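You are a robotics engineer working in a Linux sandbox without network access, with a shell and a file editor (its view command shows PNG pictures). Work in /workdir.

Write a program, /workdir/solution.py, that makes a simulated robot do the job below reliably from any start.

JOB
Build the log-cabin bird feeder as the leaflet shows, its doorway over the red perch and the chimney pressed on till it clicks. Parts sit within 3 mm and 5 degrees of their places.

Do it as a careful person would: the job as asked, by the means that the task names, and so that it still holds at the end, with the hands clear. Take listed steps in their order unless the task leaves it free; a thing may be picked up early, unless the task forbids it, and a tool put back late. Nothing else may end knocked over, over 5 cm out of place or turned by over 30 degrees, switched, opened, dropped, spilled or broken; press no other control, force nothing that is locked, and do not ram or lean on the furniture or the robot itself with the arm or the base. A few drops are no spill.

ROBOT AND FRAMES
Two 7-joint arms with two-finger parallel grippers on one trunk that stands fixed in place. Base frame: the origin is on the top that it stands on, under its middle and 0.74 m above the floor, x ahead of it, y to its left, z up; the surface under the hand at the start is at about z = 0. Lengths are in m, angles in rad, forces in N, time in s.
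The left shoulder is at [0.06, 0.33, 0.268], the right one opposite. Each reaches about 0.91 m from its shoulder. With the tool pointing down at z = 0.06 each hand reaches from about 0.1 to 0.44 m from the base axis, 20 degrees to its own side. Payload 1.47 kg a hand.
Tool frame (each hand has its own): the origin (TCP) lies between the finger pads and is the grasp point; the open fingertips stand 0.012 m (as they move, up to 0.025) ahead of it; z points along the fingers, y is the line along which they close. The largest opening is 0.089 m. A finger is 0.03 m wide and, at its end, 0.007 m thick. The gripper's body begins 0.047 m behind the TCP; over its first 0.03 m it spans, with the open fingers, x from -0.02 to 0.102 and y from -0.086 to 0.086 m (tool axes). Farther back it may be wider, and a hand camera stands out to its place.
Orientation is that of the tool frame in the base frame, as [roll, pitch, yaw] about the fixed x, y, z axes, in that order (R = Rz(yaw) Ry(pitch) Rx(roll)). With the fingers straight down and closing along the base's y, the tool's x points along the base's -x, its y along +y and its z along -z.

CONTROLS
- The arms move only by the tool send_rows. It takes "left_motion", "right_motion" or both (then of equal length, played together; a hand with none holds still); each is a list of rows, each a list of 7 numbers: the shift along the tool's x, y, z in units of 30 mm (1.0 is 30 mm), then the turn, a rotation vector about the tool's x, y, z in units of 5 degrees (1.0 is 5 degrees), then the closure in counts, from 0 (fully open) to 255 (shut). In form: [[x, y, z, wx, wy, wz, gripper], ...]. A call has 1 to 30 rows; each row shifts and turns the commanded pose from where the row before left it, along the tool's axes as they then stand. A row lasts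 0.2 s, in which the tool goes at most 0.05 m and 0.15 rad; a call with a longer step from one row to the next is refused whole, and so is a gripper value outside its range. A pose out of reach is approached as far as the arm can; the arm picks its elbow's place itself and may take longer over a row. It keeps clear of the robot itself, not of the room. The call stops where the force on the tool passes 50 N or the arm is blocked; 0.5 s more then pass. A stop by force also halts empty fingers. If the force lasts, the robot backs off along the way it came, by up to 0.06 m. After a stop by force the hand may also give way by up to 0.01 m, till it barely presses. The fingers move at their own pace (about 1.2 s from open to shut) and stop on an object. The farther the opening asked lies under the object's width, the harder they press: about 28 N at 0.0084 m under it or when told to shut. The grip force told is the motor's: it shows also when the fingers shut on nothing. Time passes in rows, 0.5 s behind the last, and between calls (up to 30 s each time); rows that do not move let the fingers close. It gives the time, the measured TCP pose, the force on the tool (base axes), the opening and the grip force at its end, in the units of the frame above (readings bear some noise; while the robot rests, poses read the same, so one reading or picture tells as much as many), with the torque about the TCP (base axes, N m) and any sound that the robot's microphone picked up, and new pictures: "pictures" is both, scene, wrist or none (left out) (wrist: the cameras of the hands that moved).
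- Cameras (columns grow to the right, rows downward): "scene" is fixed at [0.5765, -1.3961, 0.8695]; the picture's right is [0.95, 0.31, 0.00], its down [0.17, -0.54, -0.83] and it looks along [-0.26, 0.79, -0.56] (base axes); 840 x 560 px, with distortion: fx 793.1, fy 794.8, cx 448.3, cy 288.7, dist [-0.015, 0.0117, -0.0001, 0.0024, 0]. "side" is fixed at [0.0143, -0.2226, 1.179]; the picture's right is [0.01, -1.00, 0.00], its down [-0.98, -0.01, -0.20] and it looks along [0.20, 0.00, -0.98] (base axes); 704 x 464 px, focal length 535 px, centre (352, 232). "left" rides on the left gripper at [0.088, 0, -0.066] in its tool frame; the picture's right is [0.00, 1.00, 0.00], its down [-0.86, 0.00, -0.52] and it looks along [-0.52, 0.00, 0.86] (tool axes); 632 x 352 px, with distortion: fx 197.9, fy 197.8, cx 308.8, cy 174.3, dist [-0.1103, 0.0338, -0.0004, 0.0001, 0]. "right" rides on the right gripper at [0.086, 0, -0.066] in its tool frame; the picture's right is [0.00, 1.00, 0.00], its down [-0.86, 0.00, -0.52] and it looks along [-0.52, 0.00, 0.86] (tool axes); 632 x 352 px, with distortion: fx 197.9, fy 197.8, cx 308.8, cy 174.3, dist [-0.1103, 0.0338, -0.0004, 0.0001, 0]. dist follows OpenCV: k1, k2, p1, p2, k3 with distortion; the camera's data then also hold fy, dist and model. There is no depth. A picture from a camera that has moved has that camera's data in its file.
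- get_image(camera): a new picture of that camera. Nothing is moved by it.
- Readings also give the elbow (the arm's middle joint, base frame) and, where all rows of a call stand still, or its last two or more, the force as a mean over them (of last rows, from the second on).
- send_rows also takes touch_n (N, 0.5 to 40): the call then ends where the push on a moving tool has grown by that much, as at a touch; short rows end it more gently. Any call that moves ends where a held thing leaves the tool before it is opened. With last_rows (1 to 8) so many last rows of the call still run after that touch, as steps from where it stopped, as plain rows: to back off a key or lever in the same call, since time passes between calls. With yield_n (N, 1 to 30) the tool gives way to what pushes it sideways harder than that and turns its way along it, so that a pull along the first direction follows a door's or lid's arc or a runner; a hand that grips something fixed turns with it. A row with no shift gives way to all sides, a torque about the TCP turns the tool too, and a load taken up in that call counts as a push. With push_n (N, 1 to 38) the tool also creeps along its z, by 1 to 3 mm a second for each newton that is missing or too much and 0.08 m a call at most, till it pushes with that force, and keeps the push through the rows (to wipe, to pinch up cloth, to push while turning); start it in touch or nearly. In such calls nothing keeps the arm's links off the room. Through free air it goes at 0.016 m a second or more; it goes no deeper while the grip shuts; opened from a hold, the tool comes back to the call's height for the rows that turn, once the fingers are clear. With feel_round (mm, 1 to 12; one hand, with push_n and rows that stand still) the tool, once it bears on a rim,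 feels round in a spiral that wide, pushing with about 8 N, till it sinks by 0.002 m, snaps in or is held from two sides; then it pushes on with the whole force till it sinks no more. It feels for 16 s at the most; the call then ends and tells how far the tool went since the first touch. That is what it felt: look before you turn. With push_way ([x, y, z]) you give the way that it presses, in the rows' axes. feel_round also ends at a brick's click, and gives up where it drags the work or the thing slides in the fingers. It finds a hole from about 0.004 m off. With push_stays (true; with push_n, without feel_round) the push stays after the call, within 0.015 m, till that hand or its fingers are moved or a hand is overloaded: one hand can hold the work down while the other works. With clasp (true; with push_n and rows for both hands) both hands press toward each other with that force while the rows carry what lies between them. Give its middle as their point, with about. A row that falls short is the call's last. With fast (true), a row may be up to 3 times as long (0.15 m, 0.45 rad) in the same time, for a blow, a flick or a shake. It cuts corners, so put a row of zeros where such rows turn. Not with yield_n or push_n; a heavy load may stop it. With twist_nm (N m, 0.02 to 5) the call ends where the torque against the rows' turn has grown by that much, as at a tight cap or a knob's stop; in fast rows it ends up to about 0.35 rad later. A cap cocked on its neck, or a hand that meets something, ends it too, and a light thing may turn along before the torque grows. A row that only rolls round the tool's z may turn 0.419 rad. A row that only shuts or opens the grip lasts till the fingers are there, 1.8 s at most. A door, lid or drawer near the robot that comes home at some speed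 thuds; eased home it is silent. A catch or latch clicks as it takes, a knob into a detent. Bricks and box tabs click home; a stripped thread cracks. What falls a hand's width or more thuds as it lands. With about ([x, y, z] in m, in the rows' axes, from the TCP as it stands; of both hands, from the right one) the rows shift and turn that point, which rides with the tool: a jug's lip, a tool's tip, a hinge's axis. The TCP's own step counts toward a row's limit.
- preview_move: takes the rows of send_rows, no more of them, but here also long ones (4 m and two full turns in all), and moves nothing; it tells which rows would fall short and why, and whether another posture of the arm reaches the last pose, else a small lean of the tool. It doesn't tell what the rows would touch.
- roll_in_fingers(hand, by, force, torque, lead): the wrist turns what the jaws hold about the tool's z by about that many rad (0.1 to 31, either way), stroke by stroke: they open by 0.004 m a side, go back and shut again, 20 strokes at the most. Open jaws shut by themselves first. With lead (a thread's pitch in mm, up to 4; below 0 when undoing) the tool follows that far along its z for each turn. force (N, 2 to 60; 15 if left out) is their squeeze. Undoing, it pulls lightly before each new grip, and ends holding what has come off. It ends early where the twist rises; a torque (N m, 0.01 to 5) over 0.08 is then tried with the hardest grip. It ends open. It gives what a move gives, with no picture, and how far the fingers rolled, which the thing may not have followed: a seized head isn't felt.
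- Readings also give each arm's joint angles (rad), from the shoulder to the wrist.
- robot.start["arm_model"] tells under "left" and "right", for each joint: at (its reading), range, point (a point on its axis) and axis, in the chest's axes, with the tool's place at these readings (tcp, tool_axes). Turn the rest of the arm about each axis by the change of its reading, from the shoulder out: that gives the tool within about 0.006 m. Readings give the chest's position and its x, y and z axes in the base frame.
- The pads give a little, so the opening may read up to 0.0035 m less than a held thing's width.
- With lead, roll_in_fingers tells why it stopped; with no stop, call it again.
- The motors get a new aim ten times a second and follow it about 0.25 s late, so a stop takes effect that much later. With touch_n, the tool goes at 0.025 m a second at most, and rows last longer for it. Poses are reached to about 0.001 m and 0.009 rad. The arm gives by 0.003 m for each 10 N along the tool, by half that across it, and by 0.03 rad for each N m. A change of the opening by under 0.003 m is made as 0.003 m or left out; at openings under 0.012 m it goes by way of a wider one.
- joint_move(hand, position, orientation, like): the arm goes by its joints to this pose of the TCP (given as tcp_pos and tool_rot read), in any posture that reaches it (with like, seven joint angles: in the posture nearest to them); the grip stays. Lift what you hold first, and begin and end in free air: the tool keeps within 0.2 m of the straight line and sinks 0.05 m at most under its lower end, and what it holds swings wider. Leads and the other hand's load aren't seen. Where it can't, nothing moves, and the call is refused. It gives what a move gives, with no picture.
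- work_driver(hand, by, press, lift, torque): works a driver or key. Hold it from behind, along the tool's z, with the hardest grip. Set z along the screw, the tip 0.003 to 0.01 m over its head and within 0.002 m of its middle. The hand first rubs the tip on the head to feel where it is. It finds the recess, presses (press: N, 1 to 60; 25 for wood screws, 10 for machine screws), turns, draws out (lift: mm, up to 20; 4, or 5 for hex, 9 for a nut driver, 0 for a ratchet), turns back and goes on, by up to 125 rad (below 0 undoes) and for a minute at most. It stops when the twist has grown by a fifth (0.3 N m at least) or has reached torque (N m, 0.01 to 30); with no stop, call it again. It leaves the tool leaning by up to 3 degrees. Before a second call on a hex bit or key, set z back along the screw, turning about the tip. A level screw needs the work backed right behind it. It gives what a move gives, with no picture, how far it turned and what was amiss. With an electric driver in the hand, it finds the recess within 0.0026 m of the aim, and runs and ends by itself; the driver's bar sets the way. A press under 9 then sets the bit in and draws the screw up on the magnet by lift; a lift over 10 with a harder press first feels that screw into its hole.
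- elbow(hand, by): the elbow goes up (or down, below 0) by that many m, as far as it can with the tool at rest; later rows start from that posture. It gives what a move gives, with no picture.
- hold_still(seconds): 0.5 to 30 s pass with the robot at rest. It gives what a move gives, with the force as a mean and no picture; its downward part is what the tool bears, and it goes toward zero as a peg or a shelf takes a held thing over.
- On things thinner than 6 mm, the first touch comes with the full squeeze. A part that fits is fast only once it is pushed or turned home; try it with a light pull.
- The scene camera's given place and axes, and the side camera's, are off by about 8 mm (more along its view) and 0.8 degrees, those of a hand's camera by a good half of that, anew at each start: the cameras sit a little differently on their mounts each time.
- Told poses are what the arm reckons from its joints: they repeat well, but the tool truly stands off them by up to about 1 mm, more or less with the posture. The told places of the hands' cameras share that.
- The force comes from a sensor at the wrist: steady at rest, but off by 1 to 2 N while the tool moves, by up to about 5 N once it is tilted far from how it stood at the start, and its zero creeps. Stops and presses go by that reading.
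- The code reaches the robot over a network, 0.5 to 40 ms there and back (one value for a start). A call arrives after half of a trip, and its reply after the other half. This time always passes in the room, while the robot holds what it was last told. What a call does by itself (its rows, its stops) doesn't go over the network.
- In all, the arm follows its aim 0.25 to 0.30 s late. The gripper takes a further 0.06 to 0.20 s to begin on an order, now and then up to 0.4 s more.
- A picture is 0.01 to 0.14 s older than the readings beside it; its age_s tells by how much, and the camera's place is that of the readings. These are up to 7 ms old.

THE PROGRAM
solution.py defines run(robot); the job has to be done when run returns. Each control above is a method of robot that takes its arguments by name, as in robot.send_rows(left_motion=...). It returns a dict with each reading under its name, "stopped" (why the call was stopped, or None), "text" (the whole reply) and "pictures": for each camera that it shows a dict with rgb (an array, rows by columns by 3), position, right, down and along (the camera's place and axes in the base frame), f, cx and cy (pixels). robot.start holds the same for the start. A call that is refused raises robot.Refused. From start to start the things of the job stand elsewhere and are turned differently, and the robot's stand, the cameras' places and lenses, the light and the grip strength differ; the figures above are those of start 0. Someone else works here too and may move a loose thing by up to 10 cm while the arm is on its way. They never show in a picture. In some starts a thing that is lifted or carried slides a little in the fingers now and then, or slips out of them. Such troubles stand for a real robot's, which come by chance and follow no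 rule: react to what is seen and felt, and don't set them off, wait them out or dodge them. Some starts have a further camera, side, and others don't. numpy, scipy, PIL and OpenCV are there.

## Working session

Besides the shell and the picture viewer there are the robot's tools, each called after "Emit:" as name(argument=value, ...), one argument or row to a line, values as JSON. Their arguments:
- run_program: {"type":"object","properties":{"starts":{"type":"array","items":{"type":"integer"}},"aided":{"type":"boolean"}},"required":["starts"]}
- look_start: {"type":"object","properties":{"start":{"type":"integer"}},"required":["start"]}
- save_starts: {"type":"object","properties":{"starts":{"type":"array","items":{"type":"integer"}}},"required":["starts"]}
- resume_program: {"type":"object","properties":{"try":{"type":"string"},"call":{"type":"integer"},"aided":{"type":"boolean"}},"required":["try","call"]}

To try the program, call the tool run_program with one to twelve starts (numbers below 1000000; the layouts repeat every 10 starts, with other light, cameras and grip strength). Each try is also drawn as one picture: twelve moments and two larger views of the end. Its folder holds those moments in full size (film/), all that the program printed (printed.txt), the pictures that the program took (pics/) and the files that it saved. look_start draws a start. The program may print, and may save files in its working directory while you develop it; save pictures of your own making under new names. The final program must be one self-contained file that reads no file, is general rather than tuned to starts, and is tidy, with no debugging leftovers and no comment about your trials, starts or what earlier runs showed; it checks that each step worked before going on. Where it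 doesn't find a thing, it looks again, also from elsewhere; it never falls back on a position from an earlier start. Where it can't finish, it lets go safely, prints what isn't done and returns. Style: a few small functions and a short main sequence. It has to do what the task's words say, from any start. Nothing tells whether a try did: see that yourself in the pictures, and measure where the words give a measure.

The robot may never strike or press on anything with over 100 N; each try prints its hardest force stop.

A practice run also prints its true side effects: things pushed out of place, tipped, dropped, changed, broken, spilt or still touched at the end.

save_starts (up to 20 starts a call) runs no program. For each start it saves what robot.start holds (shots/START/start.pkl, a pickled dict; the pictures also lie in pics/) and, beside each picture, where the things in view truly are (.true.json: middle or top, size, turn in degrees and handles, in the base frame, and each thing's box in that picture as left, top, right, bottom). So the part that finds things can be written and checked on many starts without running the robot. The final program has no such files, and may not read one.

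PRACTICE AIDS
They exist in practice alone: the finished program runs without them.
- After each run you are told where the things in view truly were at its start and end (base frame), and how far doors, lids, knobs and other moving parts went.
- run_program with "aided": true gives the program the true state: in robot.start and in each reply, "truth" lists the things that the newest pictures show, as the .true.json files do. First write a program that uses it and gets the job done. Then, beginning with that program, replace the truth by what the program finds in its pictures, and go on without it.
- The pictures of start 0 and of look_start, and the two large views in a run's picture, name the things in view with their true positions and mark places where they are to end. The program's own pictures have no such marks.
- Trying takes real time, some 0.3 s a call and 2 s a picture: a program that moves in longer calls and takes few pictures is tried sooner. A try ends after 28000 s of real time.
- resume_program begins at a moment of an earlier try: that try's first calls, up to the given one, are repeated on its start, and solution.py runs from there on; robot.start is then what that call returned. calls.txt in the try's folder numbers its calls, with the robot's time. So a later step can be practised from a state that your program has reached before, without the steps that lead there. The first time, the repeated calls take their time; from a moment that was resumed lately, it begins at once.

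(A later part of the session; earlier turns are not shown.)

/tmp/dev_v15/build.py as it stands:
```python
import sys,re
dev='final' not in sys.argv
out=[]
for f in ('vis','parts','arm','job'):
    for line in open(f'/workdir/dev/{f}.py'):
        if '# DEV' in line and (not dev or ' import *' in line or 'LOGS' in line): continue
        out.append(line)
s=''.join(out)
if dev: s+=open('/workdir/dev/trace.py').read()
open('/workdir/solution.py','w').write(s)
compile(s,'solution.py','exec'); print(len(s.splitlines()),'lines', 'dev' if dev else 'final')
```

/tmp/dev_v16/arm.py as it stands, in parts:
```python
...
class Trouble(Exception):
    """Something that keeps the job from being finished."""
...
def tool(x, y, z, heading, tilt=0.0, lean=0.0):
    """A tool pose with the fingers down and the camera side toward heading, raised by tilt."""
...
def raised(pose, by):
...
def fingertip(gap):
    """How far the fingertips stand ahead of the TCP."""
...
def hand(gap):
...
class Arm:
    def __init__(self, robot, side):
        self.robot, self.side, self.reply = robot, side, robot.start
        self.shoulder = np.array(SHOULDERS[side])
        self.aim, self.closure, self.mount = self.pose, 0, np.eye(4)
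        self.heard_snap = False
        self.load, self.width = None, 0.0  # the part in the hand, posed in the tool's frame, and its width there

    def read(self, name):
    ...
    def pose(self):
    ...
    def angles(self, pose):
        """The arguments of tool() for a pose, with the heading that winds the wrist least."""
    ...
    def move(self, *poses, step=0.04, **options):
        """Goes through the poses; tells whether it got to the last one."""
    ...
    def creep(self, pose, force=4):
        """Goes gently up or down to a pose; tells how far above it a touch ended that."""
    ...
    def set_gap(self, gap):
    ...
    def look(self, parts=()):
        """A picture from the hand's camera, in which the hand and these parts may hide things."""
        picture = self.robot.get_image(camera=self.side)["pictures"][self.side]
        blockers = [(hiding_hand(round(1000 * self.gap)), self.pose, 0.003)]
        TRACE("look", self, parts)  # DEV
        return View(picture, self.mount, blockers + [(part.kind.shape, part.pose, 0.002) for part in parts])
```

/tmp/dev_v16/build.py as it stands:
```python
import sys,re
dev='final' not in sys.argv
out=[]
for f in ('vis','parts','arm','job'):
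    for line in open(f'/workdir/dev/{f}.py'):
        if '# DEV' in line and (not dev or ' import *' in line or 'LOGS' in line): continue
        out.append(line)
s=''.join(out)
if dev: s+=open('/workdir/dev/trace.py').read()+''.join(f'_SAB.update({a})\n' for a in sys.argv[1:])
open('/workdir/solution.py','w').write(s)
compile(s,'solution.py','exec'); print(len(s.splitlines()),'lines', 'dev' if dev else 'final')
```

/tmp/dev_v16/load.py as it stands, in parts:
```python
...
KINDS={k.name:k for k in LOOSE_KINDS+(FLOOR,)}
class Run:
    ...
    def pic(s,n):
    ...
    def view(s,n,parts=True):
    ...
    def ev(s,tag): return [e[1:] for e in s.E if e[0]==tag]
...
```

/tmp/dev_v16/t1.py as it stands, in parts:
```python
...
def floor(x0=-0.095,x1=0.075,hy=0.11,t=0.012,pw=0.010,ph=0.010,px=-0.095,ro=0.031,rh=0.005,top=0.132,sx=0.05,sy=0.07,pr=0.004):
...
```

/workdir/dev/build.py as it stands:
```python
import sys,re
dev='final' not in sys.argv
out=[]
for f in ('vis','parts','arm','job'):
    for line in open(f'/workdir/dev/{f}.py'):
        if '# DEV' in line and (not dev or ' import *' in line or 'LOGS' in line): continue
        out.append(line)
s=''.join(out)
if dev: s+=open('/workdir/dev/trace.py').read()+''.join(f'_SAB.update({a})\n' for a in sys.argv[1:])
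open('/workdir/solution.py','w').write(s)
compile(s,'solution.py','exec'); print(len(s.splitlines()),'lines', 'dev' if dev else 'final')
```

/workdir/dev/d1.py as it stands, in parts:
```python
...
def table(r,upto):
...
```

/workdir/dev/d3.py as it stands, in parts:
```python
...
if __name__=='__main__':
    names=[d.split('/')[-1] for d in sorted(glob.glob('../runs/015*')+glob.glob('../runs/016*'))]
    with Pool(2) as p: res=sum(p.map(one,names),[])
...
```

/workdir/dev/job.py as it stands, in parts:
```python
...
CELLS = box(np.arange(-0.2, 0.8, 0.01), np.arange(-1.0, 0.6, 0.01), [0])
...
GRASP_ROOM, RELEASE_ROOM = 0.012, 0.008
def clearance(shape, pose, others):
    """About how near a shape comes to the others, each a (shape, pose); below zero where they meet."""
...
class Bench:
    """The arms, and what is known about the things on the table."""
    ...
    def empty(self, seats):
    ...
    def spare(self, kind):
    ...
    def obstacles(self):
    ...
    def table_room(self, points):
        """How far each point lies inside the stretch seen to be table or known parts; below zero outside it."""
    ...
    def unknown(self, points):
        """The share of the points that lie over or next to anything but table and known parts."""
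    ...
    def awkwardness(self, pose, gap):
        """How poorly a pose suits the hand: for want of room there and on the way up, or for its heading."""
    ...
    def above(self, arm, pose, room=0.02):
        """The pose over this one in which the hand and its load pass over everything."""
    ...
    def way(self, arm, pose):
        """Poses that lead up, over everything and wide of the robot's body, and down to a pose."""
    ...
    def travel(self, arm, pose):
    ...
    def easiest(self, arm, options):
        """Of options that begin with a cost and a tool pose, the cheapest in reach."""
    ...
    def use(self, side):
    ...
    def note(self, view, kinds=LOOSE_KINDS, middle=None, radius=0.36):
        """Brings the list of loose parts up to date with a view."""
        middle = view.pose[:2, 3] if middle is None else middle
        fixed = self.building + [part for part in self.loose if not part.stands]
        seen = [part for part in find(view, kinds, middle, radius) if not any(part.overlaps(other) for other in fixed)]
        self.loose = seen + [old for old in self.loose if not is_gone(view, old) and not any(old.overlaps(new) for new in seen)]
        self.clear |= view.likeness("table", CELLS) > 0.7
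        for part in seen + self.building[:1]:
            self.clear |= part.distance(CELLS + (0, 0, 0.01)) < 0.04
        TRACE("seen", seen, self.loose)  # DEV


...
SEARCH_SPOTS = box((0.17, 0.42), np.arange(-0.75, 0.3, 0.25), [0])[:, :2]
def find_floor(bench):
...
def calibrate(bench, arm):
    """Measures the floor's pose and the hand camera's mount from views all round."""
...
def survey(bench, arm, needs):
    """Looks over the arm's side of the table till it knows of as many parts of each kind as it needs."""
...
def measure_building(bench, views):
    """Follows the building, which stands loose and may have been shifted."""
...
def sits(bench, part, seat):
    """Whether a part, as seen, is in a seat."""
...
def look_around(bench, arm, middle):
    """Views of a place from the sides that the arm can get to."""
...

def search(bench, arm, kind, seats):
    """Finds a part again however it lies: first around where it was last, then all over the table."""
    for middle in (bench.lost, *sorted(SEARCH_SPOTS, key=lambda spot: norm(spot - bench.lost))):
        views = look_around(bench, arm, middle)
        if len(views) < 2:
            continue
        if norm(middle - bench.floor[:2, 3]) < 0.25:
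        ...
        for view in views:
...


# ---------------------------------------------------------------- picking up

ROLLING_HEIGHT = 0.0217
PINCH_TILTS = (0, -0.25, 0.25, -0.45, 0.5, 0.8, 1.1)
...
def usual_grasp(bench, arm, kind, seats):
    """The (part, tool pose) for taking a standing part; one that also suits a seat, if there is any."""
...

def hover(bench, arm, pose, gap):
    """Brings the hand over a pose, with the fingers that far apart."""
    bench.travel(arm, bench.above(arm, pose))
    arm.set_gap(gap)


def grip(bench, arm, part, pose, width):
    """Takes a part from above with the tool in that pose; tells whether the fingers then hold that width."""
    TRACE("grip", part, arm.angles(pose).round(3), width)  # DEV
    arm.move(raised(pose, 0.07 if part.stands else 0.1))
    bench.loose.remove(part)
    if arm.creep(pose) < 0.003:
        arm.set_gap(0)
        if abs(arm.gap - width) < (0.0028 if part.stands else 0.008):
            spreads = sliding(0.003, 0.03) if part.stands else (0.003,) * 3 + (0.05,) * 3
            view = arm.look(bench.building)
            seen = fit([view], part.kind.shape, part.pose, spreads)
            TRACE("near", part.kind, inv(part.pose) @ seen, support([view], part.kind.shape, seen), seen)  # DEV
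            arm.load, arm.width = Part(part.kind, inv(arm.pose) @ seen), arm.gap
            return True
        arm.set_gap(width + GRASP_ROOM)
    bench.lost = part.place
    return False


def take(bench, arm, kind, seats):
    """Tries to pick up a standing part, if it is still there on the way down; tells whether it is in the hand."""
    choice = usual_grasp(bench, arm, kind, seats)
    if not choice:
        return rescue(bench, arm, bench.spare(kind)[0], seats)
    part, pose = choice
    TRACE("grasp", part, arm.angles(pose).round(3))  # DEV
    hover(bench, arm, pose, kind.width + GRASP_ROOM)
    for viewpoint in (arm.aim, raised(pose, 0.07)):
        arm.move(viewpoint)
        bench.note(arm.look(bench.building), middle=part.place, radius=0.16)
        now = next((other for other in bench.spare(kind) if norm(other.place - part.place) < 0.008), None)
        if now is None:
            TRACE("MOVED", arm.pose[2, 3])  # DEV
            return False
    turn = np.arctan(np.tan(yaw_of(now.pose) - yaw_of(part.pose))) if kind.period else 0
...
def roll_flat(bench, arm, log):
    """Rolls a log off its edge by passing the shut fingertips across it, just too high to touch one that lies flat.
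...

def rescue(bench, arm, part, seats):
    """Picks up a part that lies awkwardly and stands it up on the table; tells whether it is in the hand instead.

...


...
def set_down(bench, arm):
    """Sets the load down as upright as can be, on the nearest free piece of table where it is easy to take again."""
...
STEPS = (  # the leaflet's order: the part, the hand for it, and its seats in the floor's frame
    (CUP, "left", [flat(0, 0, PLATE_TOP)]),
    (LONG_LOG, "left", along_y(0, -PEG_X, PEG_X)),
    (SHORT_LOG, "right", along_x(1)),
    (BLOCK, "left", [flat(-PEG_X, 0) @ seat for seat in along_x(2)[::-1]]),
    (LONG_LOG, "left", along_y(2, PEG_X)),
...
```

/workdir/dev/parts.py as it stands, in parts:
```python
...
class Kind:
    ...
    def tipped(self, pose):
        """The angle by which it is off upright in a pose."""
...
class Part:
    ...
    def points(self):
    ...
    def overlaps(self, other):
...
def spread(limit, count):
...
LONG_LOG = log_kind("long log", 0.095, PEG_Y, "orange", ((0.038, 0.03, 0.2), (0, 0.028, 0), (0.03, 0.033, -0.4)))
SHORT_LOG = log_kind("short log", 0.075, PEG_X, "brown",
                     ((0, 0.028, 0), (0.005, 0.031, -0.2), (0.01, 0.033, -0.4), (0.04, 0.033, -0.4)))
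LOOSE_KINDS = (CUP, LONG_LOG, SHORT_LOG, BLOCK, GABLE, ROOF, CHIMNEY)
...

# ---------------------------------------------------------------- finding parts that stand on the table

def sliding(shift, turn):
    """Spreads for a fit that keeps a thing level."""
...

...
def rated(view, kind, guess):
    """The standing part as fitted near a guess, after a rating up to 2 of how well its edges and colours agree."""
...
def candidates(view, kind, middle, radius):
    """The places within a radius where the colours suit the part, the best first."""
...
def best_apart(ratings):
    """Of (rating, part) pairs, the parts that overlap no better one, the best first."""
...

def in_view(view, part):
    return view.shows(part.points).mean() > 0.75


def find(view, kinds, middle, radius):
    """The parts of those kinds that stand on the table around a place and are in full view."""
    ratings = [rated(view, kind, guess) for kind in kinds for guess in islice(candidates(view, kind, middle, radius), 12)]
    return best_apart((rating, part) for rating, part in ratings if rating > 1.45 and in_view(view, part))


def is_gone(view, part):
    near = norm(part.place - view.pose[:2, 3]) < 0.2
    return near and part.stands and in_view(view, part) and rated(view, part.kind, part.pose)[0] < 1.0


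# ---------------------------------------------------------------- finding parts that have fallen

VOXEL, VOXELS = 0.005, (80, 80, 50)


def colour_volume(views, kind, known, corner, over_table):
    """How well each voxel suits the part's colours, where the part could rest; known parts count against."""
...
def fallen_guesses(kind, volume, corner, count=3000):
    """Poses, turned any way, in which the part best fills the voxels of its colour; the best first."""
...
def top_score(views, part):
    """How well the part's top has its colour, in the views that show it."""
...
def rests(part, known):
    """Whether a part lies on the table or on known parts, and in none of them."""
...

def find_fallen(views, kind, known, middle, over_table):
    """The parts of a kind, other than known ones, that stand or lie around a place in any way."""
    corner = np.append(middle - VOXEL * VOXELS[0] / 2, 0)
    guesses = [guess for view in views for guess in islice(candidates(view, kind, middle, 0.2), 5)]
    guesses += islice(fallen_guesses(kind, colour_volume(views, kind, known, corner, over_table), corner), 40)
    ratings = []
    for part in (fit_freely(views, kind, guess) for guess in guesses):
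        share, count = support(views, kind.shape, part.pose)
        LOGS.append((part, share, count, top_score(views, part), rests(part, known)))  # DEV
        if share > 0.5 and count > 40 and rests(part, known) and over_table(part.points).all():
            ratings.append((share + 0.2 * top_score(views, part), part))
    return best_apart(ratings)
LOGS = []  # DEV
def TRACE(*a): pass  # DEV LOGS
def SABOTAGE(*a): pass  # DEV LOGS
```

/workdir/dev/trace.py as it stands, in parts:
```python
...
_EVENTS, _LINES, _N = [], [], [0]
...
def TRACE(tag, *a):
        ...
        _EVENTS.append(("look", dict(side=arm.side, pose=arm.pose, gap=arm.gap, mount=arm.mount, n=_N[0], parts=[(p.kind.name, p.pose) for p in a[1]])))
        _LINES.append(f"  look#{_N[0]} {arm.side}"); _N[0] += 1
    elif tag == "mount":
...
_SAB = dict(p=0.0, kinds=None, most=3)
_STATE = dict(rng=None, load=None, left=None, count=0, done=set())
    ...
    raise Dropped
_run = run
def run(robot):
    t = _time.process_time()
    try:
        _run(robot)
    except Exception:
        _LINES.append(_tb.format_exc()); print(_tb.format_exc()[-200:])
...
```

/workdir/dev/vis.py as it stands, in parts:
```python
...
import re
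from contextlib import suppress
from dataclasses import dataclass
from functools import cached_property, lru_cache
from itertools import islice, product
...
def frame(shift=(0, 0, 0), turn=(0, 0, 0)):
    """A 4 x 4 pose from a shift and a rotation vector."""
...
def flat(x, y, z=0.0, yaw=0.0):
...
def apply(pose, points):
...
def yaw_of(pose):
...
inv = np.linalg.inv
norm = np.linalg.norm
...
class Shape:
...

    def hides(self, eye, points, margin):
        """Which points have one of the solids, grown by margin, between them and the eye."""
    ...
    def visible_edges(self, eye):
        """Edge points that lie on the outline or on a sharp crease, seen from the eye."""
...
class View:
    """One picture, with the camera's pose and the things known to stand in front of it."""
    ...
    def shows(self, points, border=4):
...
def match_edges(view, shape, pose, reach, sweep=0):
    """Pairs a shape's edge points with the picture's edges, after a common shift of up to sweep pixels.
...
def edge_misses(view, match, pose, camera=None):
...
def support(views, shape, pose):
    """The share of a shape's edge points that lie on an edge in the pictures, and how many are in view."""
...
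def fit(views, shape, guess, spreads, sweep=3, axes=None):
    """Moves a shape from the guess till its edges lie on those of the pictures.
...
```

```bash
cd /workdir/dev; cat > ed.py <<'EOF'
def sub(f,a,b,cnt=1):
    s=open(f).read(); assert s.count(a)>=1,(f,a); s=s.replace(a,b,cnt); open(f,'w').write(s)
def cut(f,a,z,b):
    s=open(f).read(); i=s.index(a); j=s.index(z,i); open(f,'w').write(s[:i]+b+s[j:])
EOF
python3 - <<'EOF'
from ed import *
cut('parts.py','def find_fallen(','LOGS = []','''def find_fallen(views, kind, known, middle, over_table):
    """The parts of a kind, other than known ones, that stand or lie around a place in any way."""
    def ratings(guesses, least):
        for part in (fit_freely(views, kind, guess) for guess in guesses):
            share, count = support(views, kind.shape, part.pose)
            LOGS.append((part, share, count, top_score(views, part), rests(part, known)))  # DEV
            if share > least and count > 40 and rests(part, known) and over_table(part.points).all():
                yield share + 0.2 * top_score(views, part), part

    corner, core = np.append(middle - VOXEL * VOXELS[0] / 2, 0), flat(0, 0, kind.core)
    guesses = [guess for view in views for guess in islice(candidates(view, kind, middle, 0.2), 8) if rests(Part(kind, guess), known)]
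    guesses += islice(fallen_guesses(kind, colour_volume(views, kind, known, corner, over_table), corner), 40)
    rolls = [core @ frame(turn=(roll, 0, 0)) @ inv(core) for roll in np.arange(8) * np.pi / 4]
    return best_apart(ratings((part.pose @ roll for part in best_apart(ratings(guesses, 0.35))[:3] for roll in rolls), 0.5))
''')
EOF
python3 d1.py 016_start26 2 3 4 5
```

```text
2 36 long log [ 0.2925 -0.1018]
21.2 s 53
  48 [259. -77.  11.] [-0.98 -0.19  0.01] 0.95 [  0.9  726.     0.87   1.  ]
  52 [259. -77.  11.] [-0.98 -0.19  0.01] 0.95 [  0.9  726.     0.87   1.  ]
  47 [258. -76.   9.] [-0.98 -0.19  0.01] 1.34 [  0.71 696.     0.98   0.  ]
  51 [258. -76.   9.] [-0.98 -0.19  0.01] 1.34 [  0.71 696.     0.98   0.  ]
  7 [259. -77.  10.] [-0.98 -0.19  0.  ] 0.0 [  0.65 701.     0.99   1.  ]
  8 [259. -77.  10.] [0.98 0.19 0.  ] 0.0 [  0.65 701.     0.99   1.  ]
  11 [259. -77.  10.] [0.98 0.19 0.  ] 0.0 [  0.65 701.     0.99   1.  ]
found ['[257.1, -69.3, 5.2] [-7.7, 78.1, -151.5]']
3 41 long log [ 0.4194 -0.0811]
20.7 s 58
  53 [403. -92.  11.] [-0.98 -0.21  0.  ] 1.04 [  0.65 743.     0.76   1.  ]
  57 [403. -92.  11.] [-0.98 -0.21  0.  ] 1.04 [  0.65 743.     0.76   1.  ]
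  50 [403. -92.  11.] [-0.98 -0.21 -0.01] 0.82 [  0.64 737.     0.76   1.  ]
  54 [403. -92.  11.] [-0.98 -0.21 -0.01] 0.82 [  0.64 737.     0.76   1.  ]
  18 [403. -92.  11.] [-0.98 -0.21 -0.01] 0.8 [  0.64 739.     0.75   1.  ]
  19 [443. -84.  11.] [-0.98 -0.21  0.  ] 0.8 [  0.64 738.     0.76   1.  ]
  23 [435. -85.  12.] [0.98 0.21 0.01] 0.77 [  0.62 738.     0.76   1.  ]
found ['[401.1, -83.5, 5.8] [-9.3, 84.4, -146.8]']
4 46 long log [ 0.4197 -0.0773]
20.6 s 58
  31 [421. -88.  11.] [-0.97 -0.23  0.  ] 1.04 [  0.92 744.     0.89   1.  ]
  50 [421. -88.  11.] [-0.97 -0.23  0.  ] 1.04 [  0.91 744.     0.89   1.  ]
  54 [421. -88.  11.] [-0.97 -0.23  0.  ] 1.04 [  0.91 744.     0.89   1.  ]
  12 [421. -88.  11.] [-0.97 -0.23  0.  ] 0.94 [  0.91 736.     0.83   1.  ]
  51 [421. -88.  11.] [-0.97 -0.23  0.  ] 0.87 [  0.89 738.     0.81   1.  ]
  55 [421. -88.  11.] [-0.97 -0.23  0.  ] 0.87 [  0.89 738.     0.81   1.  ]
  14 [414. -90.  12.] [-0.97 -0.23 -0.01] 0.78 [  0.65 740.     0.74   1.  ]
found ['[419.5, -79.6, 5.9] [-9.8, 83.7, -146.0]']
5 51 long log [ 0.4208 -0.0883]
18.7 s 58
  0 [415. -63.  10.] [0.97 0.22 0.  ] 0.0 [  0.82 727.     0.99   1.  ]
  3 [415. -63.  10.] [0.97 0.22 0.  ] 0.0 [  0.82 727.     0.99   1.  ]
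  5 [415. -63.  10.] [0.97 0.22 0.  ] 0.0 [  0.82 727.     0.99   1.  ]
  8 [415. -63.  10.] [0.97 0.22 0.  ] 0.0 [  0.82 727.     0.99   1.  ]
  12 [415. -63.  10.] [0.97 0.22 0.  ] 0.0 [  0.82 727.     0.99   1.  ]
  13 [415. -63.  10.] [0.97 0.22 0.  ] 0.0 [  0.82 727.     0.99   1.  ]
  50 [415. -63.  10.] [0.97 0.22 0.  ] 0.0 [  0.82 727.     0.99   1.  ]
found ['[415.3, -62.6, 0.0] [0.0, 0.0, 12.9]']
```

```bash
cd /workdir/dev; cat > d5.py <<'EOF'
import sys,time,parts
from load import *
r=Run(sys.argv[1]); n,kind,middle,nv,known,*rest=r.ev('search')[int(sys.argv[2])]
known=[Part(KINDS[k],P) for k,P in known]; kind=KINDS[kind]
views=[r.view(j,False) for j in range(n-nv,n)]
for v in views: v.blockers+=[(p.kind.shape,p.pose,0.001) for p in known]
b=Bench.__new__(Bench); b.clear=rest[0] if rest else np.ones(len(CELLS),bool); b.clear[0]=False
corner=np.append(middle-0.2,0)
t=time.time(); V=colour_volume(views,kind,known,corner,lambda p:b.table_room(p)>-0.04); print(time.time()-t)
t=time.time(); G=list(islice(fallen_guesses(kind,V,corner),40)); print(time.time()-t)
for g in G[:12]: print((apply(g,(0,0,kind.core))*1000).round(),g[:3,0 if kind.period else 2].round(2))
im=np.hstack([V[:,:,k] for k in (1,2,3,4,6)]+[V.max(2)])
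im=cv2.resize(((im.clip(-.3,1)+.3)*195).astype(np.uint8),None,fx=3.3,fy=3.3,interpolation=cv2.INTER_NEAREST)
row=np.hstack([cv2.resize(r.pic(j)['rgb'][:,:,::-1],(im.shape[1]//4,220)) for j in range(n-nv,n)])
cv2.imwrite('../v/a.png',np.vstack([cv2.cvtColor(im,cv2.COLOR_GRAY2BGR)[:,:row.shape[1]],row]))
EOF
python3 d5.py 016_start26 3
```

```text
3.1997311115264893
1.5160741806030273
[418. -88.  14.] [-0.98 -0.22  0.02]
[441. -84.  14.] [0.98 0.2  0.01]
[410. -89.  15.] [ 0.98  0.2  -0.01]
[409. -90.  16.] [ 0.98  0.2  -0.01]
[440. -82.  13.] [ 0.98  0.21 -0.04]
[406. -89.  14.] [-0.98 -0.21 -0.02]
[440. -84.  11.] [-0.97 -0.24 -0.02]
[406. -92.  15.] [-0.98 -0.22  0.02]
[443. -84.  12.] [-0.98 -0.21 -0.01]
[441. -82.  16.] [-0.98 -0.22 -0.02]
[409. -90.  15.] [-0.98 -0.2   0.04]
[361. -68.  25.] [ 0.94 -0.28 -0.18]
```

View /workdir/v/a.png

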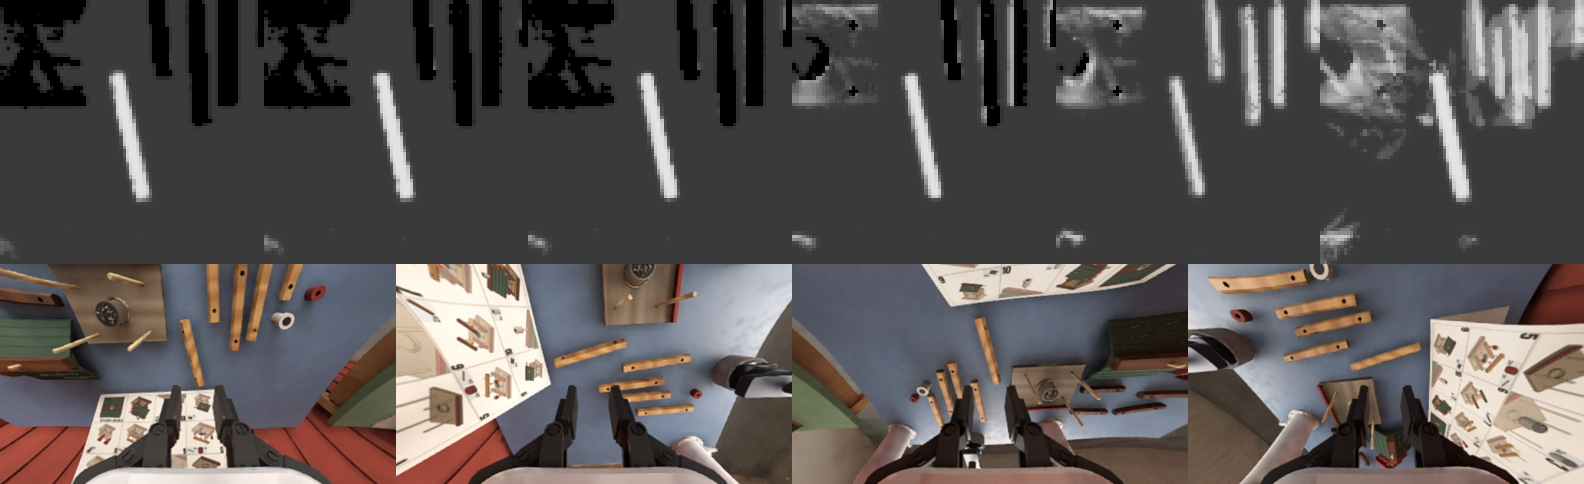

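```bash
cd /workdir/dev; python3 - <<'EOF'
from ed import *
cut('parts.py','    rolls = [core','LOGS = []','''    changes = [core @ frame(turn=(roll, 0, 0)) @ inv(core) for roll in np.arange(1, 8) * np.pi / 4]
    changes += [flat(shift, 0) for shift in spread(0.024, 7)]
    for least in (0.35, 0.35, 0.5):
        found = best_apart(ratings(guesses, least))
        guesses = [part.pose @ change for part in found[:3] for change in changes]
    return found
''')
sub('trace.py','_run = run\n','''def _exercise(robot):
    bench = Bench(robot); rng = np.random.default_rng(int(robot.start["pictures"]["scene"]["rgb"].astype(int).sum()))
    find_floor(bench)
    names = {k.name: k for k in LOOSE_KINDS}; sides = {k: s for k, s, _ in STEPS}
    for side in ("left", "right"):
        if any(sides[names[n]] == side for n in _SAB["toss"]):
            calibrate(bench, bench.use(side))
            survey(bench, bench.arms[side], [kind for kind, h, seats in STEPS for _ in seats if h == side])
    for name in _SAB["toss"]:
        kind = names[name]; arm = bench.use(sides[kind]); seats = [s for k, _, s in STEPS if k is kind][0]
        TRACE("step", "TOSS", kind)
        try:
            while not take(bench, arm, kind, seats):
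                if bench.lost is not None: search(bench, arm, kind, seats)
            arm.move(raised(arm.aim, rng.uniform(0.05, 0.11)))
            x, y, z, h, t, l = arm.angles(arm.aim)
            long = kind.period > 0
            arm.move(tool(x, y, z, h, t if long else rng.uniform(0.4, 1.0), rng.choice((-1, 1)) * rng.uniform(0.3, 0.8) * long))
        except Dropped:
            TRACE("DROPPED")
        bench.lost = arm.pose[:2, 3]; arm.set_gap(arm.width + 0.025)
        for n in range(7):
            try:
                search(bench, arm, kind, seats)
                TRACE("truth", [(t["name"], np.round(t.get("middle", t.get("top")), 3).tolist()) for t in _STATE.get("truth", []) if name.split()[-1] in t["name"]])
                fallen = [p for p in bench.spare(kind) if not p.stands]
                if not fallen: print(name, "stands after", n); break
                if not (kind in (LONG_LOG, SHORT_LOG) and roll_flat(bench, arm, fallen[0])) and rescue(bench, arm, fallen[0], seats):
                    print(name, "kept"); set_down(bench, arm)
            except Dropped:
                TRACE("DROPPED"); bench.lost = arm.pose[:2, 3]; arm.set_gap(arm.width + RELEASE_ROOM)
            except Trouble as t:
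                print(name, t); break
        else:
            print(name, "FAILED")
_run = run
''')
sub('trace.py','        _run(robot)\n','        (_exercise if _SAB.get("toss") else _run)(robot)\n')
sub('trace.py','''        _LINES.append(f"  look#{_N[0]} {arm.side}")''','''        _STATE["truth"] = a[2].get("truth", [])
        _LINES.append(f"  look#{_N[0]} {arm.side}")''')
sub('arm.py','''        picture = self.robot.get_image(camera=self.side)["pictures"][self.side]
''','''        reply = self.robot.get_image(camera=self.side)
''')
sub('arm.py','TRACE("look", self, parts)','TRACE("look", self, parts, reply)')
sub('arm.py','''        return View(picture, self.mount, blockers + [(part.kind.shape, part.pose, 0.002) for part in parts])''','''        blockers += [(part.kind.shape, part.pose, 0.002) for part in parts]
        return View(reply["pictures"][self.side], self.mount, blockers)''')
EOF
python3 d1.py 016_start26 3 | tail -3; head -c 700 ../shots/0/pics/*left.true.json 2>/dev/null || ls ../shots/0; cd ..; python3 dev/build.py "toss=['long log','seed cup','door block','long log','chimney']"
```

```text
  74 [423. -87.  10.] [-0.98 -0.21  0.  ] 1.05 [  0.92 744.     0.89   1.  ]
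  75 [423. -87.  10.] [-0.98 -0.21  0.  ] 1.05 [  0.92 744.     0.89   1.  ]
found ['[420.9, -79.0, 5.4] [-9.2, 85.2, -146.3]']
{"time_s": 0.0, "things": [{"name": "long log", "centre": [0.25, -0.108, 0.01], "size": [0.19, 0.024, 0.02], "yaw": 5.0, "tilt": 0, "foot_top_z": [0.0, 0.02], "box": [232, -188, 286, 39]}, {"name": "long log", "centre": [0.273, -0.049, 0.01], "size": [0.19, 0.024, 0.02], "yaw": -2.0, "tilt": 0, "foot_top_z": [0.0, 0.02], "box": [302, -182, 335, 55]}, {"name": "long log", "centre": [0.251, 0.007, 0.01], "size": [0.19, 0.024, 0.02], "yaw": -2.0, "tilt": 0, "foot_top_z": [0.0, 0.02], "box": [344, -189, 396, 39]}, {"name": "long log", "centre": [0.273, 0.059, 0.01], "size": [0.19, 0.024, 0.02], "yaw": 6.0, "tilt": 0, "foot_top_z": [0.0, 0.02], "box": [387, -203, 453, 58]}, {"name": "long log", "1426 lines dev
```

```bash
cd /workdir; python3 - <<'EOF'
import sys; sys.path.insert(0,'dev')
from ed import *
sub('dev/trace.py','''(t["name"], np.round(t.get("middle", t.get("top")), 3).tolist())''','''(t["centre"], t.get("yaw"), t.get("tilt"))''')
sub('dev/trace.py','''for t in _STATE.get("truth", []) if name.split()[-1] in t["name"]]''','''for t in _STATE.get("truth", []) if name in t["name"] and norm(np.array(t["centre"][:2]) - arm.pose[:2, 3]) < 0.15]''')
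sub('dev/trace.py','''_STATE["truth"] = a[2].get("truth", [])''','''_STATE["truth"] = (lambda t: t.get("things", []) if isinstance(t, dict) else t)(a[2].get("truth", []))''')
EOF
python3 dev/build.py "toss=['long log','seed cup','door block','long log','chimney']"
```

```text
1426 lines dev
```

Emit:
run_program(
  starts=[3],
  aided=true,
)

```text
start 3: the program ran to its end; ended at 866 s after 364 calls; force stops 0; side effects: none; picture: runs/017_start3/film.png
truly, at the start (base frame, m): long log middle [0.295, -0.107, 0.01], turned 8.0 degrees; long log middle [0.302, -0.044, 0.01], turned 2.0 degrees; long log middle [0.292, 0.013, 0.01], turned 3.0 degrees; long log middle [0.296, 0.068, 0.01], turned 0.0 degrees; long log middle [0.261, 0.124, 0.01], turned -5.0 degrees; short log middle [0.162, -0.464, 0.01], turned -74.0 degrees; short log middle [0.234, -0.465, 0.01], turned -87.0 degrees; short log middle [0.155, -0.634, 0.01], turned -108.0 degrees; short log middle [0.239, -0.654, 0.01], turned -95.0 degrees; door block middle [0.192, 0.214, 0.01], turned -71.0 degrees; feeder gable middle [0.365, -0.654, 0.035], turned -86.0 degrees; door block middle [0.274, 0.201, 0.01], turned -81.0 degrees; feeder gable middle [0.402, -0.712, 0.035], turned -98.0 degrees; seed cup middle [0.341, 0.222, 0.02], turned -82.0 degrees; feeder roof middle [0.4, -0.509, 0.047], turned -94.0 degrees; feeder chimney middle [0.505, 0.051, 0.02], turned -166.0 degrees
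truly, at the end (base frame, m): long log middle [0.307, -0.109, 0.01], turned 3.0 degrees; long log middle [0.303, -0.036, 0.01], turned -4.0 degrees; long log middle [0.292, 0.013, 0.01], turned 3.0 degrees; long log middle [0.296, 0.068, 0.01], turned 0.0 degrees; long log middle [0.261, 0.124, 0.01], turned -5.0 degrees; short log middle [0.162, -0.464, 0.01], turned -74.0 degrees; short log middle [0.234, -0.465, 0.01], turned -87.0 degrees; short log middle [0.155, -0.634, 0.01], turned -108.0 degrees; short log middle [0.239, -0.654, 0.01], turned -95.0 degrees; door block middle [0.192, 0.214, 0.01], turned -71.0 degrees; feeder gable middle [0.365, -0.654, 0.035], turned -86.0 degrees; door block middle [0.467, 0.127, 0.01], turned 40.0 degrees; feeder gable middle [0.402, -0.712, 0.035], turned -98.0 degrees; seed cup middle [0.319, 0.256, 0.02], turned -88.0 degrees; feeder roof middle [0.4, -0.509, 0.047], turned -94.0 degrees; feeder chimney middle [0.484, 0.069, 0.02], turned -169.0 degrees
long log stands after 5
seed cup stands after 0
door block stands after 2
long log stands after 1
chimney stands after 0
cpu 333 looks 87
```

```bash
cd /workdir; cat > dev/g.sh <<'EOF'
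#!/bin/bash
grep -E "^step|DROPPED|search|found|setdown|grip|miss|firm|truth|roll|MOVED|Error|error|SABOT|touch_n': 8.*gap 0.0 " /workdir/runs/$1*/log.txt | cut -c1-${W:-170}
EOF
chmod +x dev/g.sh; dev/g.sh 017
```

```text
step TOSS long log
 grip long log(295,-107,0,8) [ 0.333 -0.102  0.03   0.133  0.2    0.   ] 0.0240
 search long log [0.333, -0.102] views 4
 found long log [305.0, -125.1, 9.4] [-0.6, -121.3, 132.0] [0.8760 758]
 truth [[[0.3050 -0.1340 0.0120] -1.0000 90] [[0.3020 -0.0440 0.0100] 2.0000 0] [[0.2920 0.0130 0.0100] 3.0000 0] [[0.2960 0.0680 0.0100] 0.0000 0]]
 roll [305.0, -125.1, 9.4] [-0.6, -121.3, 132.0] [ 0.305 -0.161  0.046 -0.014 -0.     0.   ] [ 0.306 -0.085  0.046 -0.014 -0.     0.   ]
  109.3 l n16 {'touch_n': 8} p[0.3051, -0.0846, 0.0455, -0.019, -0.003, -0.0036] F[-0.3, 0.0, 0.2] T[0.0, -0.05, 0.0] gap 0.0 20.9   off [-0.5, -0.5, 0.5] [-0.2, -0.2, 0.
 search long log [0.305, -0.135] views 4
 search long log [0.42, -0.25] views 4
 found long log [311.4, -78.2, 9.8] [-88.6, 8.2, -8.1] [0.8962 607]
 truth []
 roll [311.4, -78.2, 9.8] [-88.6, 8.2, -8.1] [ 0.318 -0.043  0.046 -0.182  0.    -0.   ] [ 0.304 -0.118  0.046 -0.182  0.    -0.   ]
  201.4 l n16 {'touch_n': 8} p[0.3042, -0.1171, 0.0461, -0.183, 0.0, -0.0004] F[-0.3, 0.6, 1.2] T[-0.03, 0.01, 0.01] gap 0.0 20.6   off [0.0, -0.4, -0.1] [-0.0, -0.0, 0.1
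 search long log [0.313, -0.068] views 4
 found long log [303.3, -36.0, 0.0] [0.0, 0.0, -4.0] [0.7727 673]
 found long log [300.3, -121.6, 9.0] [-6.4, -111.8, 133.6] [0.7536 690]
 truth [[[0.2990 -0.1300 0.0120] -7.0000 90] [[0.3030 -0.0360 0.0100] -4.0000 0] [[0.2920 0.0130 0.0100] 3.0000 0] [[0.2960 0.0680 0.0100] 0.0000 0]]
 roll [300.3, -121.6, 9.0] [-6.4, -111.8, 133.6] [ 0.296 -0.157  0.046 -0.123  0.    -0.   ] [ 0.305 -0.082  0.046 -0.123  0.    -0.   ]
  257.6 l n16 {'touch_n': 8} p[0.3059, -0.0821, 0.0463, -0.12, -0.002, 0.0036] F[0.0, -0.2, 0.5] T[-0.01, -0.03, -0.01] gap 0.0 21.0   off [0.7, 0.2, -0.3] [0.2, -0.1, -0
 search long log [0.299, -0.131] views 4
 found long log [303.4, -77.2, 9.9] [7.1, 105.0, 137.6] [0.7137 681]
 truth [[[0.3040 -0.0690 0.0120] -8.0000 90] [[0.3030 -0.0360 0.0100] -4.0000 0] [[0.2920 0.0130 0.0100] 3.0000 0]]
 roll [303.4, -77.2, 9.9] [7.1, 105.0, 137.6] [ 0.308 -0.042  0.046 -0.143  0.    -0.   ] [ 0.298 -0.117  0.046 -0.143  0.    -0.   ]
  310.0 l n16 {'touch_n': 8} p[0.2981, -0.1166, 0.0462, -0.143, -0.0, 0.0016] F[0.0, 0.7, 0.9] T[-0.04, 0.0, 0.01] gap 0.0 20.2   off [0.4, -0.6, -0.2] [0.1, -0.0, -0.0]
 search long log [0.305, -0.068] views 4
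 found long log [299.7, -123.4, 9.5] [-4.1, 118.5, -131.0] [0.7454 656]
 truth [[[0.3010 -0.1320 0.0120] 5.0000 90] [[0.3030 -0.0360 0.0100] -4.0000 0] [[0.2920 0.0130 0.0100] 3.0000 0] [[0.2960 0.0680 0.0100] 0.0000 0]]
 roll [299.7, -123.4, 9.5] [-4.1, 118.5, -131.0] [ 0.302 -0.159  0.046  0.075 -0.    -0.   ] [ 0.297 -0.083  0.046  0.075 -0.    -0.   ]
  360.6 l n16 {'touch_n': 8} p[0.2964, -0.0826, 0.0462, 0.079, -0.002, -0.0016] F[-0.1, -0.4, 0.6] T[0.05, -0.01, 0.0] gap 0.0 20.3   off [-0.2, -0.9, -0.2] [-0.1, -0.1, 
 search long log [0.3, -0.133] views 4
 found long log [299.4, -114.4, 0.0] [0.0, 0.0, 4.1] [0.7670 678]
 truth [[[0.2990 -0.1140 0.0100] 4.0000 0] [[0.3030 -0.0360 0.0100] -4.0000 0] [[0.2920 0.0130 0.0100] 3.0000 0]]
step TOSS seed cup
 grip seed cup(337,225,0,0) [ 0.337  0.225  0.034 -0.393  0.    -0.   ] 0.0500
 search seed cup [0.337, 0.225] views 4
 found seed cup [275.5, 271.4, 0.0] [0.0, 0.0, -0.5] [0.8057 314]
 grip seed cup(277,270,0,0) [ 0.277  0.27   0.034 -0.401  0.    -0.   ] 0.0500
 search seed cup [0.277, 0.27] views 4
 found seed cup [319.1, 255.9, 0.0] [0.0, 0.0, -0.2] [0.7994 314]
 truth [[[0.3190 0.2560 0.0200] -88.0000 0]]
step TOSS door block
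 grip door block(275,200,0,0) [ 0.275  0.2    0.034 -0.393  0.    -0.   ] 0.0270
 search door block [0.275, 0.199] views 4
 found door block [393.8, 93.6, 8.7] [-56.2, 35.5, -74.3] [0.5330 197]
 truth [[[0.1920 0.2140 0.0100] -71.0000 0]]
 grip door block(394,94,9,-78) [ 0.415  0.1    0.034 -2.857  0.8   -0.   ] 0.0265
 setdown door block [450.3, 104.9, 0.3] [0.9, -1.3, -82.9] [ 0.44   0.1    0.03  -2.853 -0.3   -0.   ]
 search door block [0.45, 0.105] views 4
 found door block [458.0, 94.2, 11.4] [-89.0, -11.6, 16.0] [0.7586 232]
 truth [[[0.4550 0.1040 0.0130] 17.0000 90]]
 grip door block(458,94,11,18) [ 0.457  0.098  0.03  -1.264 -0.45  -0.   ] 0.0268
 setdown door block [464.3, 124.1, 29.1] [-177.8, -23.3, 0.3] [ 0.46   0.14   0.025 -1.264  1.1   -0.   ]
 search door block [0.464, 0.124] views 4
 found door block [466.9, 127.1, 0.0] [-0.0, -0.0, -131.2] [0.9401 284]
 truth [[[0.4670 0.1270 0.0100] 40.0000 0]]
step TOSS long log
 grip long log(299,-111,0,4) [ 0.337 -0.108  0.03   0.07   0.2    0.   ] 0.0240
 search long log [0.337, -0.108] views 4
 found long log [306.5, -128.5, 9.4] [-0.6, -121.9, 131.7] [0.8736 696]
 truth [[[0.3070 -0.1380 0.0120] 0.0000 90] [[0.3030 -0.0360 0.0100] -4.0000 0] [[0.2920 0.0130 0.0100] 3.0000 0] [[0.2960 0.0680 0.0100] 0.0000 0]]
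 roll [306.5, -128.5, 9.4] [-0.6, -121.9, 131.7] [ 0.306 -0.164  0.046 -0.012  0.    -0.   ] [ 0.307 -0.088  0.046 -0.012  0.    -0.   ]
  785.1 l n16 {'touch_n': 8} p[0.3079, -0.0871, 0.0457, -0.011, 0.002, -0.0016] F[-0.1, 0.0, -0.2] T[-0.01, 0.0, 0.0] gap 0.0 22.5   off [0.9, -1.3, 0.3] [-0.1, 0.1, -0.0
 search long log [0.306, -0.138] views 4
 found long log [306.7, -109.7, 0.0] [0.0, 0.0, 2.6] [0.7588 680]
 truth [[[0.3070 -0.1090 0.0100] 3.0000 0] [[0.3030 -0.0360 0.0100] -4.0000 0] [[0.2920 0.0130 0.0100] 3.0000 0]]
step TOSS chimney
 grip chimney(505,51,0,0) [ 0.505  0.051  0.038  0.     0.    -0.   ] 0.0330
 search chimney [0.504, 0.052] views 4
 found chimney [484.4, 69.0, 0.0] [0.0, 0.0, 5.0] [0.9365 315]
 truth [[[0.4840 0.0690 0.0200] -169.0000 0]]
```

```bash
cd /workdir/dev; cat > d6.py <<'EOF'
from load import *
import collections
def cross(view,shape,pose):
    ch=shape.visible_edges(apply(inv(pose),view.pose[:3,3])); ch=ch[view.shows(apply(pose,shape.points[ch]))]
    m=match_edges(view,shape,pose,2.0)
    good=(np.abs(edge_misses(view,m,pose))<1.0)&(m[3]>0.02)
    c=np.abs(shape.along[ch,0])<0.95*norm(shape.along[ch],axis=1)
    return good[c].mean() if c.any() else 0, c.sum()
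S=collections.defaultdict(list)
for d in sorted(glob.glob('../runs/015*')+glob.glob('../runs/016*')):
    r=Run(d.split('/')[-1])
    for n,a in r.ev('near'):
        k=KINDS[a[0]]; P=a[3]
        if not Part(k,P).stands: continue
        v=r.view(n); row=[*cross(v,k.shape,P)]
        for s in (-0.07,-0.03,-0.012,0.012,0.03,0.07):
            Q=fit([v],k.shape,P@flat(s,0),sliding(0.003,0.03)); row.append(cross(v,k.shape,Q)[0] if norm(Q[:2,3]-P[:2,3])>0.003 else 0)
        S[k.name].append(row)
for k,A in S.items():
    A=np.array(A); print(k,len(A),'true low',np.sort(A[:,0])[:5].round(2),'n',A[:,1].min(),'shifted max',A[:,2:].max(0).round(2),'p90',np.percentile(A[:,2:],90).round(2))
EOF
python3 d6.py
```

```text
seed cup 13 true low [0.49 0.54 0.56 0.6  0.6 ] n 41.0 shifted max [0.53 0.47 0.35 0.39 0.27 0.18] p90 0.36
long log 60 true low [0.8  0.83 0.84 0.85 0.85] n 46.0 shifted max [0.21 0.28 0.35 0.24 0.38 0.13] p90 0.22
short log 45 true low [0.59 0.7  0.71 0.72 0.76] n 79.0 shifted max [0.47 0.42 0.3  0.3  0.42 0.48] p90 0.28
door block 22 true low [0.93 0.93 0.93 0.94 0.95] n 42.0 shifted max [0.22 0.26 0.56 0.52 0.34 0.38] p90 0.46
gable 20 true low [0.7  0.74 0.75 0.76 0.86] n 50.0 shifted max [0.18 0.4  0.65 0.77 0.32 0.33] p90 0.56
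roof 10 true low [0.58 0.59 0.63 0.63 0.64] n 45.0 shifted max [0.14 0.2  0.12 0.27 0.24 0.14] p90 0.17
chimney 10 true low [0.48 0.48 0.51 0.53 0.56] n 59.0 shifted max [0.11 0.22 0.42 0.41 0.27 0.  ] p90 0.34
```

```bash
cd /workdir/dev; python3 - <<'EOF'
from ed import *
sub('vis.py',"from contextlib import suppress\n","from contextlib import suppress\nfrom copy import copy\n")
sub('vis.py','''    def hides(self, eye''','''    def crosswise(self):
        """The same shape with only those edges that tell where it lies along its x."""
        other, kept = copy(self), np.abs(self.along[:, 0]) < 0.95 * norm(self.along, axis=1)
        other.points, other.along, other.face_a, other.face_b = (
            values[kept] for values in (self.points, self.along, self.face_a, self.face_b))
        return other

    def hides(self, eye''')
cut('parts.py','def in_view(','# ---------------------------------------------------------------- finding parts that have fallen','''def in_view(view, part):
    return view.shows(part.points).mean() > 0.75


def find(view, kinds, middle, radius):
    """The parts of those kinds that stand on the table around a place and are in full view."""
    ratings = [rated(view, kind, guess) for kind in kinds for guess in islice(candidates(view, kind, middle, radius), 12)]
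    return best_apart((rating, part) for rating, part in ratings if rating > SURE and in_view(view, part))


def seen_again(view, part):
    """A known part as it stands now: None if it is gone, and as it was if the view can't tell."""
    if norm(part.place - view.pose[:2, 3]) > 0.2 or not part.stands or not in_view(view, part):
        return part
    rating, now = rated(view, part.kind, part.pose)
    return now if rating > SURE else part if rating > GONE else None


''')
sub('parts.py','''def sliding(shift, turn):''','''SURE, GONE = 1.45, 1.0  # ratings


def sliding(shift, turn):''')
sub('parts.py','''stand on the table

SURE''','''stand on the table

SURE''')
sub('job.py','''        self.loose = seen + [old for old in self.loose if not is_gone(view, old) and not any(old.overlaps(new) for new in seen)]
''','''        others = [seen_again(view, old) for old in self.loose if not any(old.overlaps(new) for new in seen)]
        self.loose = seen + [part for part in others if part]
''')
cut('job.py','def search(','# ---------------------------------------------------------------- picking up','''def search_around(bench, arm, kind, middle):
    """The parts of a kind around a place that aren't known yet, however they lie."""
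    views = look_around(bench, arm, middle)
    if len(views) < 2:
        return []
    if norm(middle - bench.floor[:2, 3]) < 0.25:
        measure_building(bench, views)
    for view in views:
        view.blockers += [(part.kind.shape, part.pose, 0.001) for part in bench.building]
        bench.note(view, [other for other in LOOSE_KINDS if other is not kind], middle, 0.2)
    for view in views:
        view.blockers += [(part.kind.shape, part.pose, 0.001) for part in bench.loose]
    TRACE("search", kind, middle, len(views), bench)  # DEV
    found = find_fallen(views, kind, bench.building + bench.loose, middle, lambda points: bench.table_room(points) > -0.04)
    for part in found: TRACE("found", kind, part.pose, kind.tipped(part.pose), support(views, kind.shape, part.pose))  # DEV
    return found


def search(bench, arm, kind, seats):
    """Finds a part again: first around where it was last, then all over the table."""
    for middle in (bench.lost, *sorted(SEARCH_SPOTS, key=lambda spot: norm(spot - bench.lost))):
        found = search_around(bench, arm, kind, middle)
        if found and not found[0].stands and norm(found[0].place - middle) > 0.08:
            found = search_around(bench, arm, kind, found[0].place) or found
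        for part in found:
            seat = next((seat for seat in bench.empty(seats) if sits(bench, part, seat)), None)
            if seat is None:
                bench.loose.append(part)
            else:
                bench.seated.append(Part(kind, seat))
        if found:
            break
    bench.lost = None
    if bench.empty(seats) and not bench.spare(kind):
        raise Trouble(f"no {kind.name} was found")


''')
cut('job.py','def hover(','def rescue(','''def hover(bench, arm, pose, gap):
    """Brings the hand over a pose, with the fingers that far apart."""
    bench.travel(arm, bench.above(arm, pose))
    arm.set_gap(gap)


def seen_in_fingers(bench, arm, part):
    """The pose of a part that has just been gripped; None if its ends aren't where they were."""
    view, shape = arm.look(bench.building), part.kind.shape
    pose = fit([view], shape, part.pose, sliding(0.003, 0.03) if part.stands else (0.003,) * 3 + (0.05,) * 3)
    TRACE("near", part.kind, inv(part.pose) @ pose, support([view], shape.crosswise(), pose), pose)  # DEV
    if part.stands and part.kind.period and support([view], shape.crosswise(), pose)[0] < 0.5 - 0.1 * arm.failed_grips:
        return None
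    return pose


def grip(bench, arm, part, pose, width):
    """Takes a part from above with the tool in that pose; tells whether the fingers then hold it."""
    TRACE("grip", part, arm.angles(pose).round(3), width)  # DEV
    arm.move(raised(pose, 0.07 if part.stands else 0.1))
    bench.loose.remove(part)
    if arm.creep(pose) < 0.003:
        arm.set_gap(0)
        seen = seen_in_fingers(bench, arm, part) if abs(arm.gap - width) < (0.0028 if part.stands else 0.008) else None
        if seen is not None:
            arm.load, arm.width, arm.failed_grips = Part(part.kind, inv(arm.pose) @ seen), arm.gap, 0
            return True
        arm.set_gap(width + GRASP_ROOM)
    TRACE("NOGRIP")  # DEV
    bench.lost = part.place
    arm.failed_grips += 1
    return False


def take(bench, arm, kind, seats):
    """Tries to pick up a standing part, after a last look at it; tells whether it is in the hand."""
    choice = usual_grasp(bench, arm, kind, seats)
    if not choice:
        return rescue(bench, arm, bench.spare(kind)[0], seats)
    part, pose = choice
    TRACE("grasp", part, arm.angles(pose).round(3))  # DEV
    hover(bench, arm, pose, kind.width + GRASP_ROOM)
    bench.note(arm.look(bench.building), middle=part.place, radius=0.16)
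    for now in bench.spare(kind):
        if norm(now.place - part.place) < 0.008:
            turn = np.arctan(np.tan(yaw_of(now.pose) - yaw_of(part.pose))) if kind.period else 0
            return grip(bench, arm, now, flat(*now.place, 0, turn) @ flat(*-part.place) @ pose, kind.width)
    TRACE("MOVED")  # DEV
    return False


def roll_flat(bench, arm, log):
    """Rolls a log that lies on its edge under the fingertips, which stand just too high to touch it once it is flat.

    Tells whether the log lies so that this can be done."""
    if log.points[:, 2].max() > 0.029:
        return False
    middle, options = apply(log.pose, (0, 0, log.kind.core))[:2], []
    others = [(shape, pose) for shape, pose in bench.obstacles() if pose is not log.pose]
    for heading, way in product(yaw_of(log.pose) + np.array((-np.pi / 2, np.pi / 2)), (-1, 1)):
        across = way * np.array((np.cos(heading), np.sin(heading)))
        start, end = (tool(*middle + reach * across, 0.022 + fingertip(ROLLING_GAP), heading) for reach in (-0.009, 0.04))
        rolled = [flat(*reach * across) @ log.pose for reach in (0.012, 0.024)]
        if min(clearance(log.kind.shape, pose, others) for pose in rolled) > 0.002:
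            cost = sum(bench.awkwardness(pose, ROLLING_GAP) for pose in (start, end)) + across @ log.pose[:2, 2]
            options.append((cost + 3 * bench.unknown(apply(rolled[1], log.kind.shape.points)), start, end))
    best = bench.easiest(arm, options)
    if best:
        TRACE("roll", log.pose, arm.angles(best[1]).round(3), arm.angles(best[2]).round(3))  # DEV
        hover(bench, arm, best[1], ROLLING_GAP)
        arm.move(raised(best[1], 0.03))
        if arm.creep(best[1], 15) < 0.003:
            arm.move(best[2], step=0.005, touch_n=20)
        bench.loose.remove(log)
        bench.lost = middle
    return bool(best)


''')
sub('job.py',"ROLLING_HEIGHT = 0.0217","ROLLING_GAP = 0.04")
sub('arm.py',"        self.heard_snap = False\n","        self.heard_snap, self.failed_grips = False, 0\n")
sub('trace.py',"t if long else rng.uniform(0.4, 1.0)","t if long else rng.uniform(0.8, 1.25)")
EOF
sed -i 's/MOVED|/MOVED|NOGRIP|/; s/touch_n.: 8\.\*gap 0.0 /touch_n.: (15|20)/' g.sh; cd ..;  python3 dev/build.py "toss=['long log','seed cup','long log','chimney','seed cup','long log','short log','short log']"
```

```text
1456 lines dev
```

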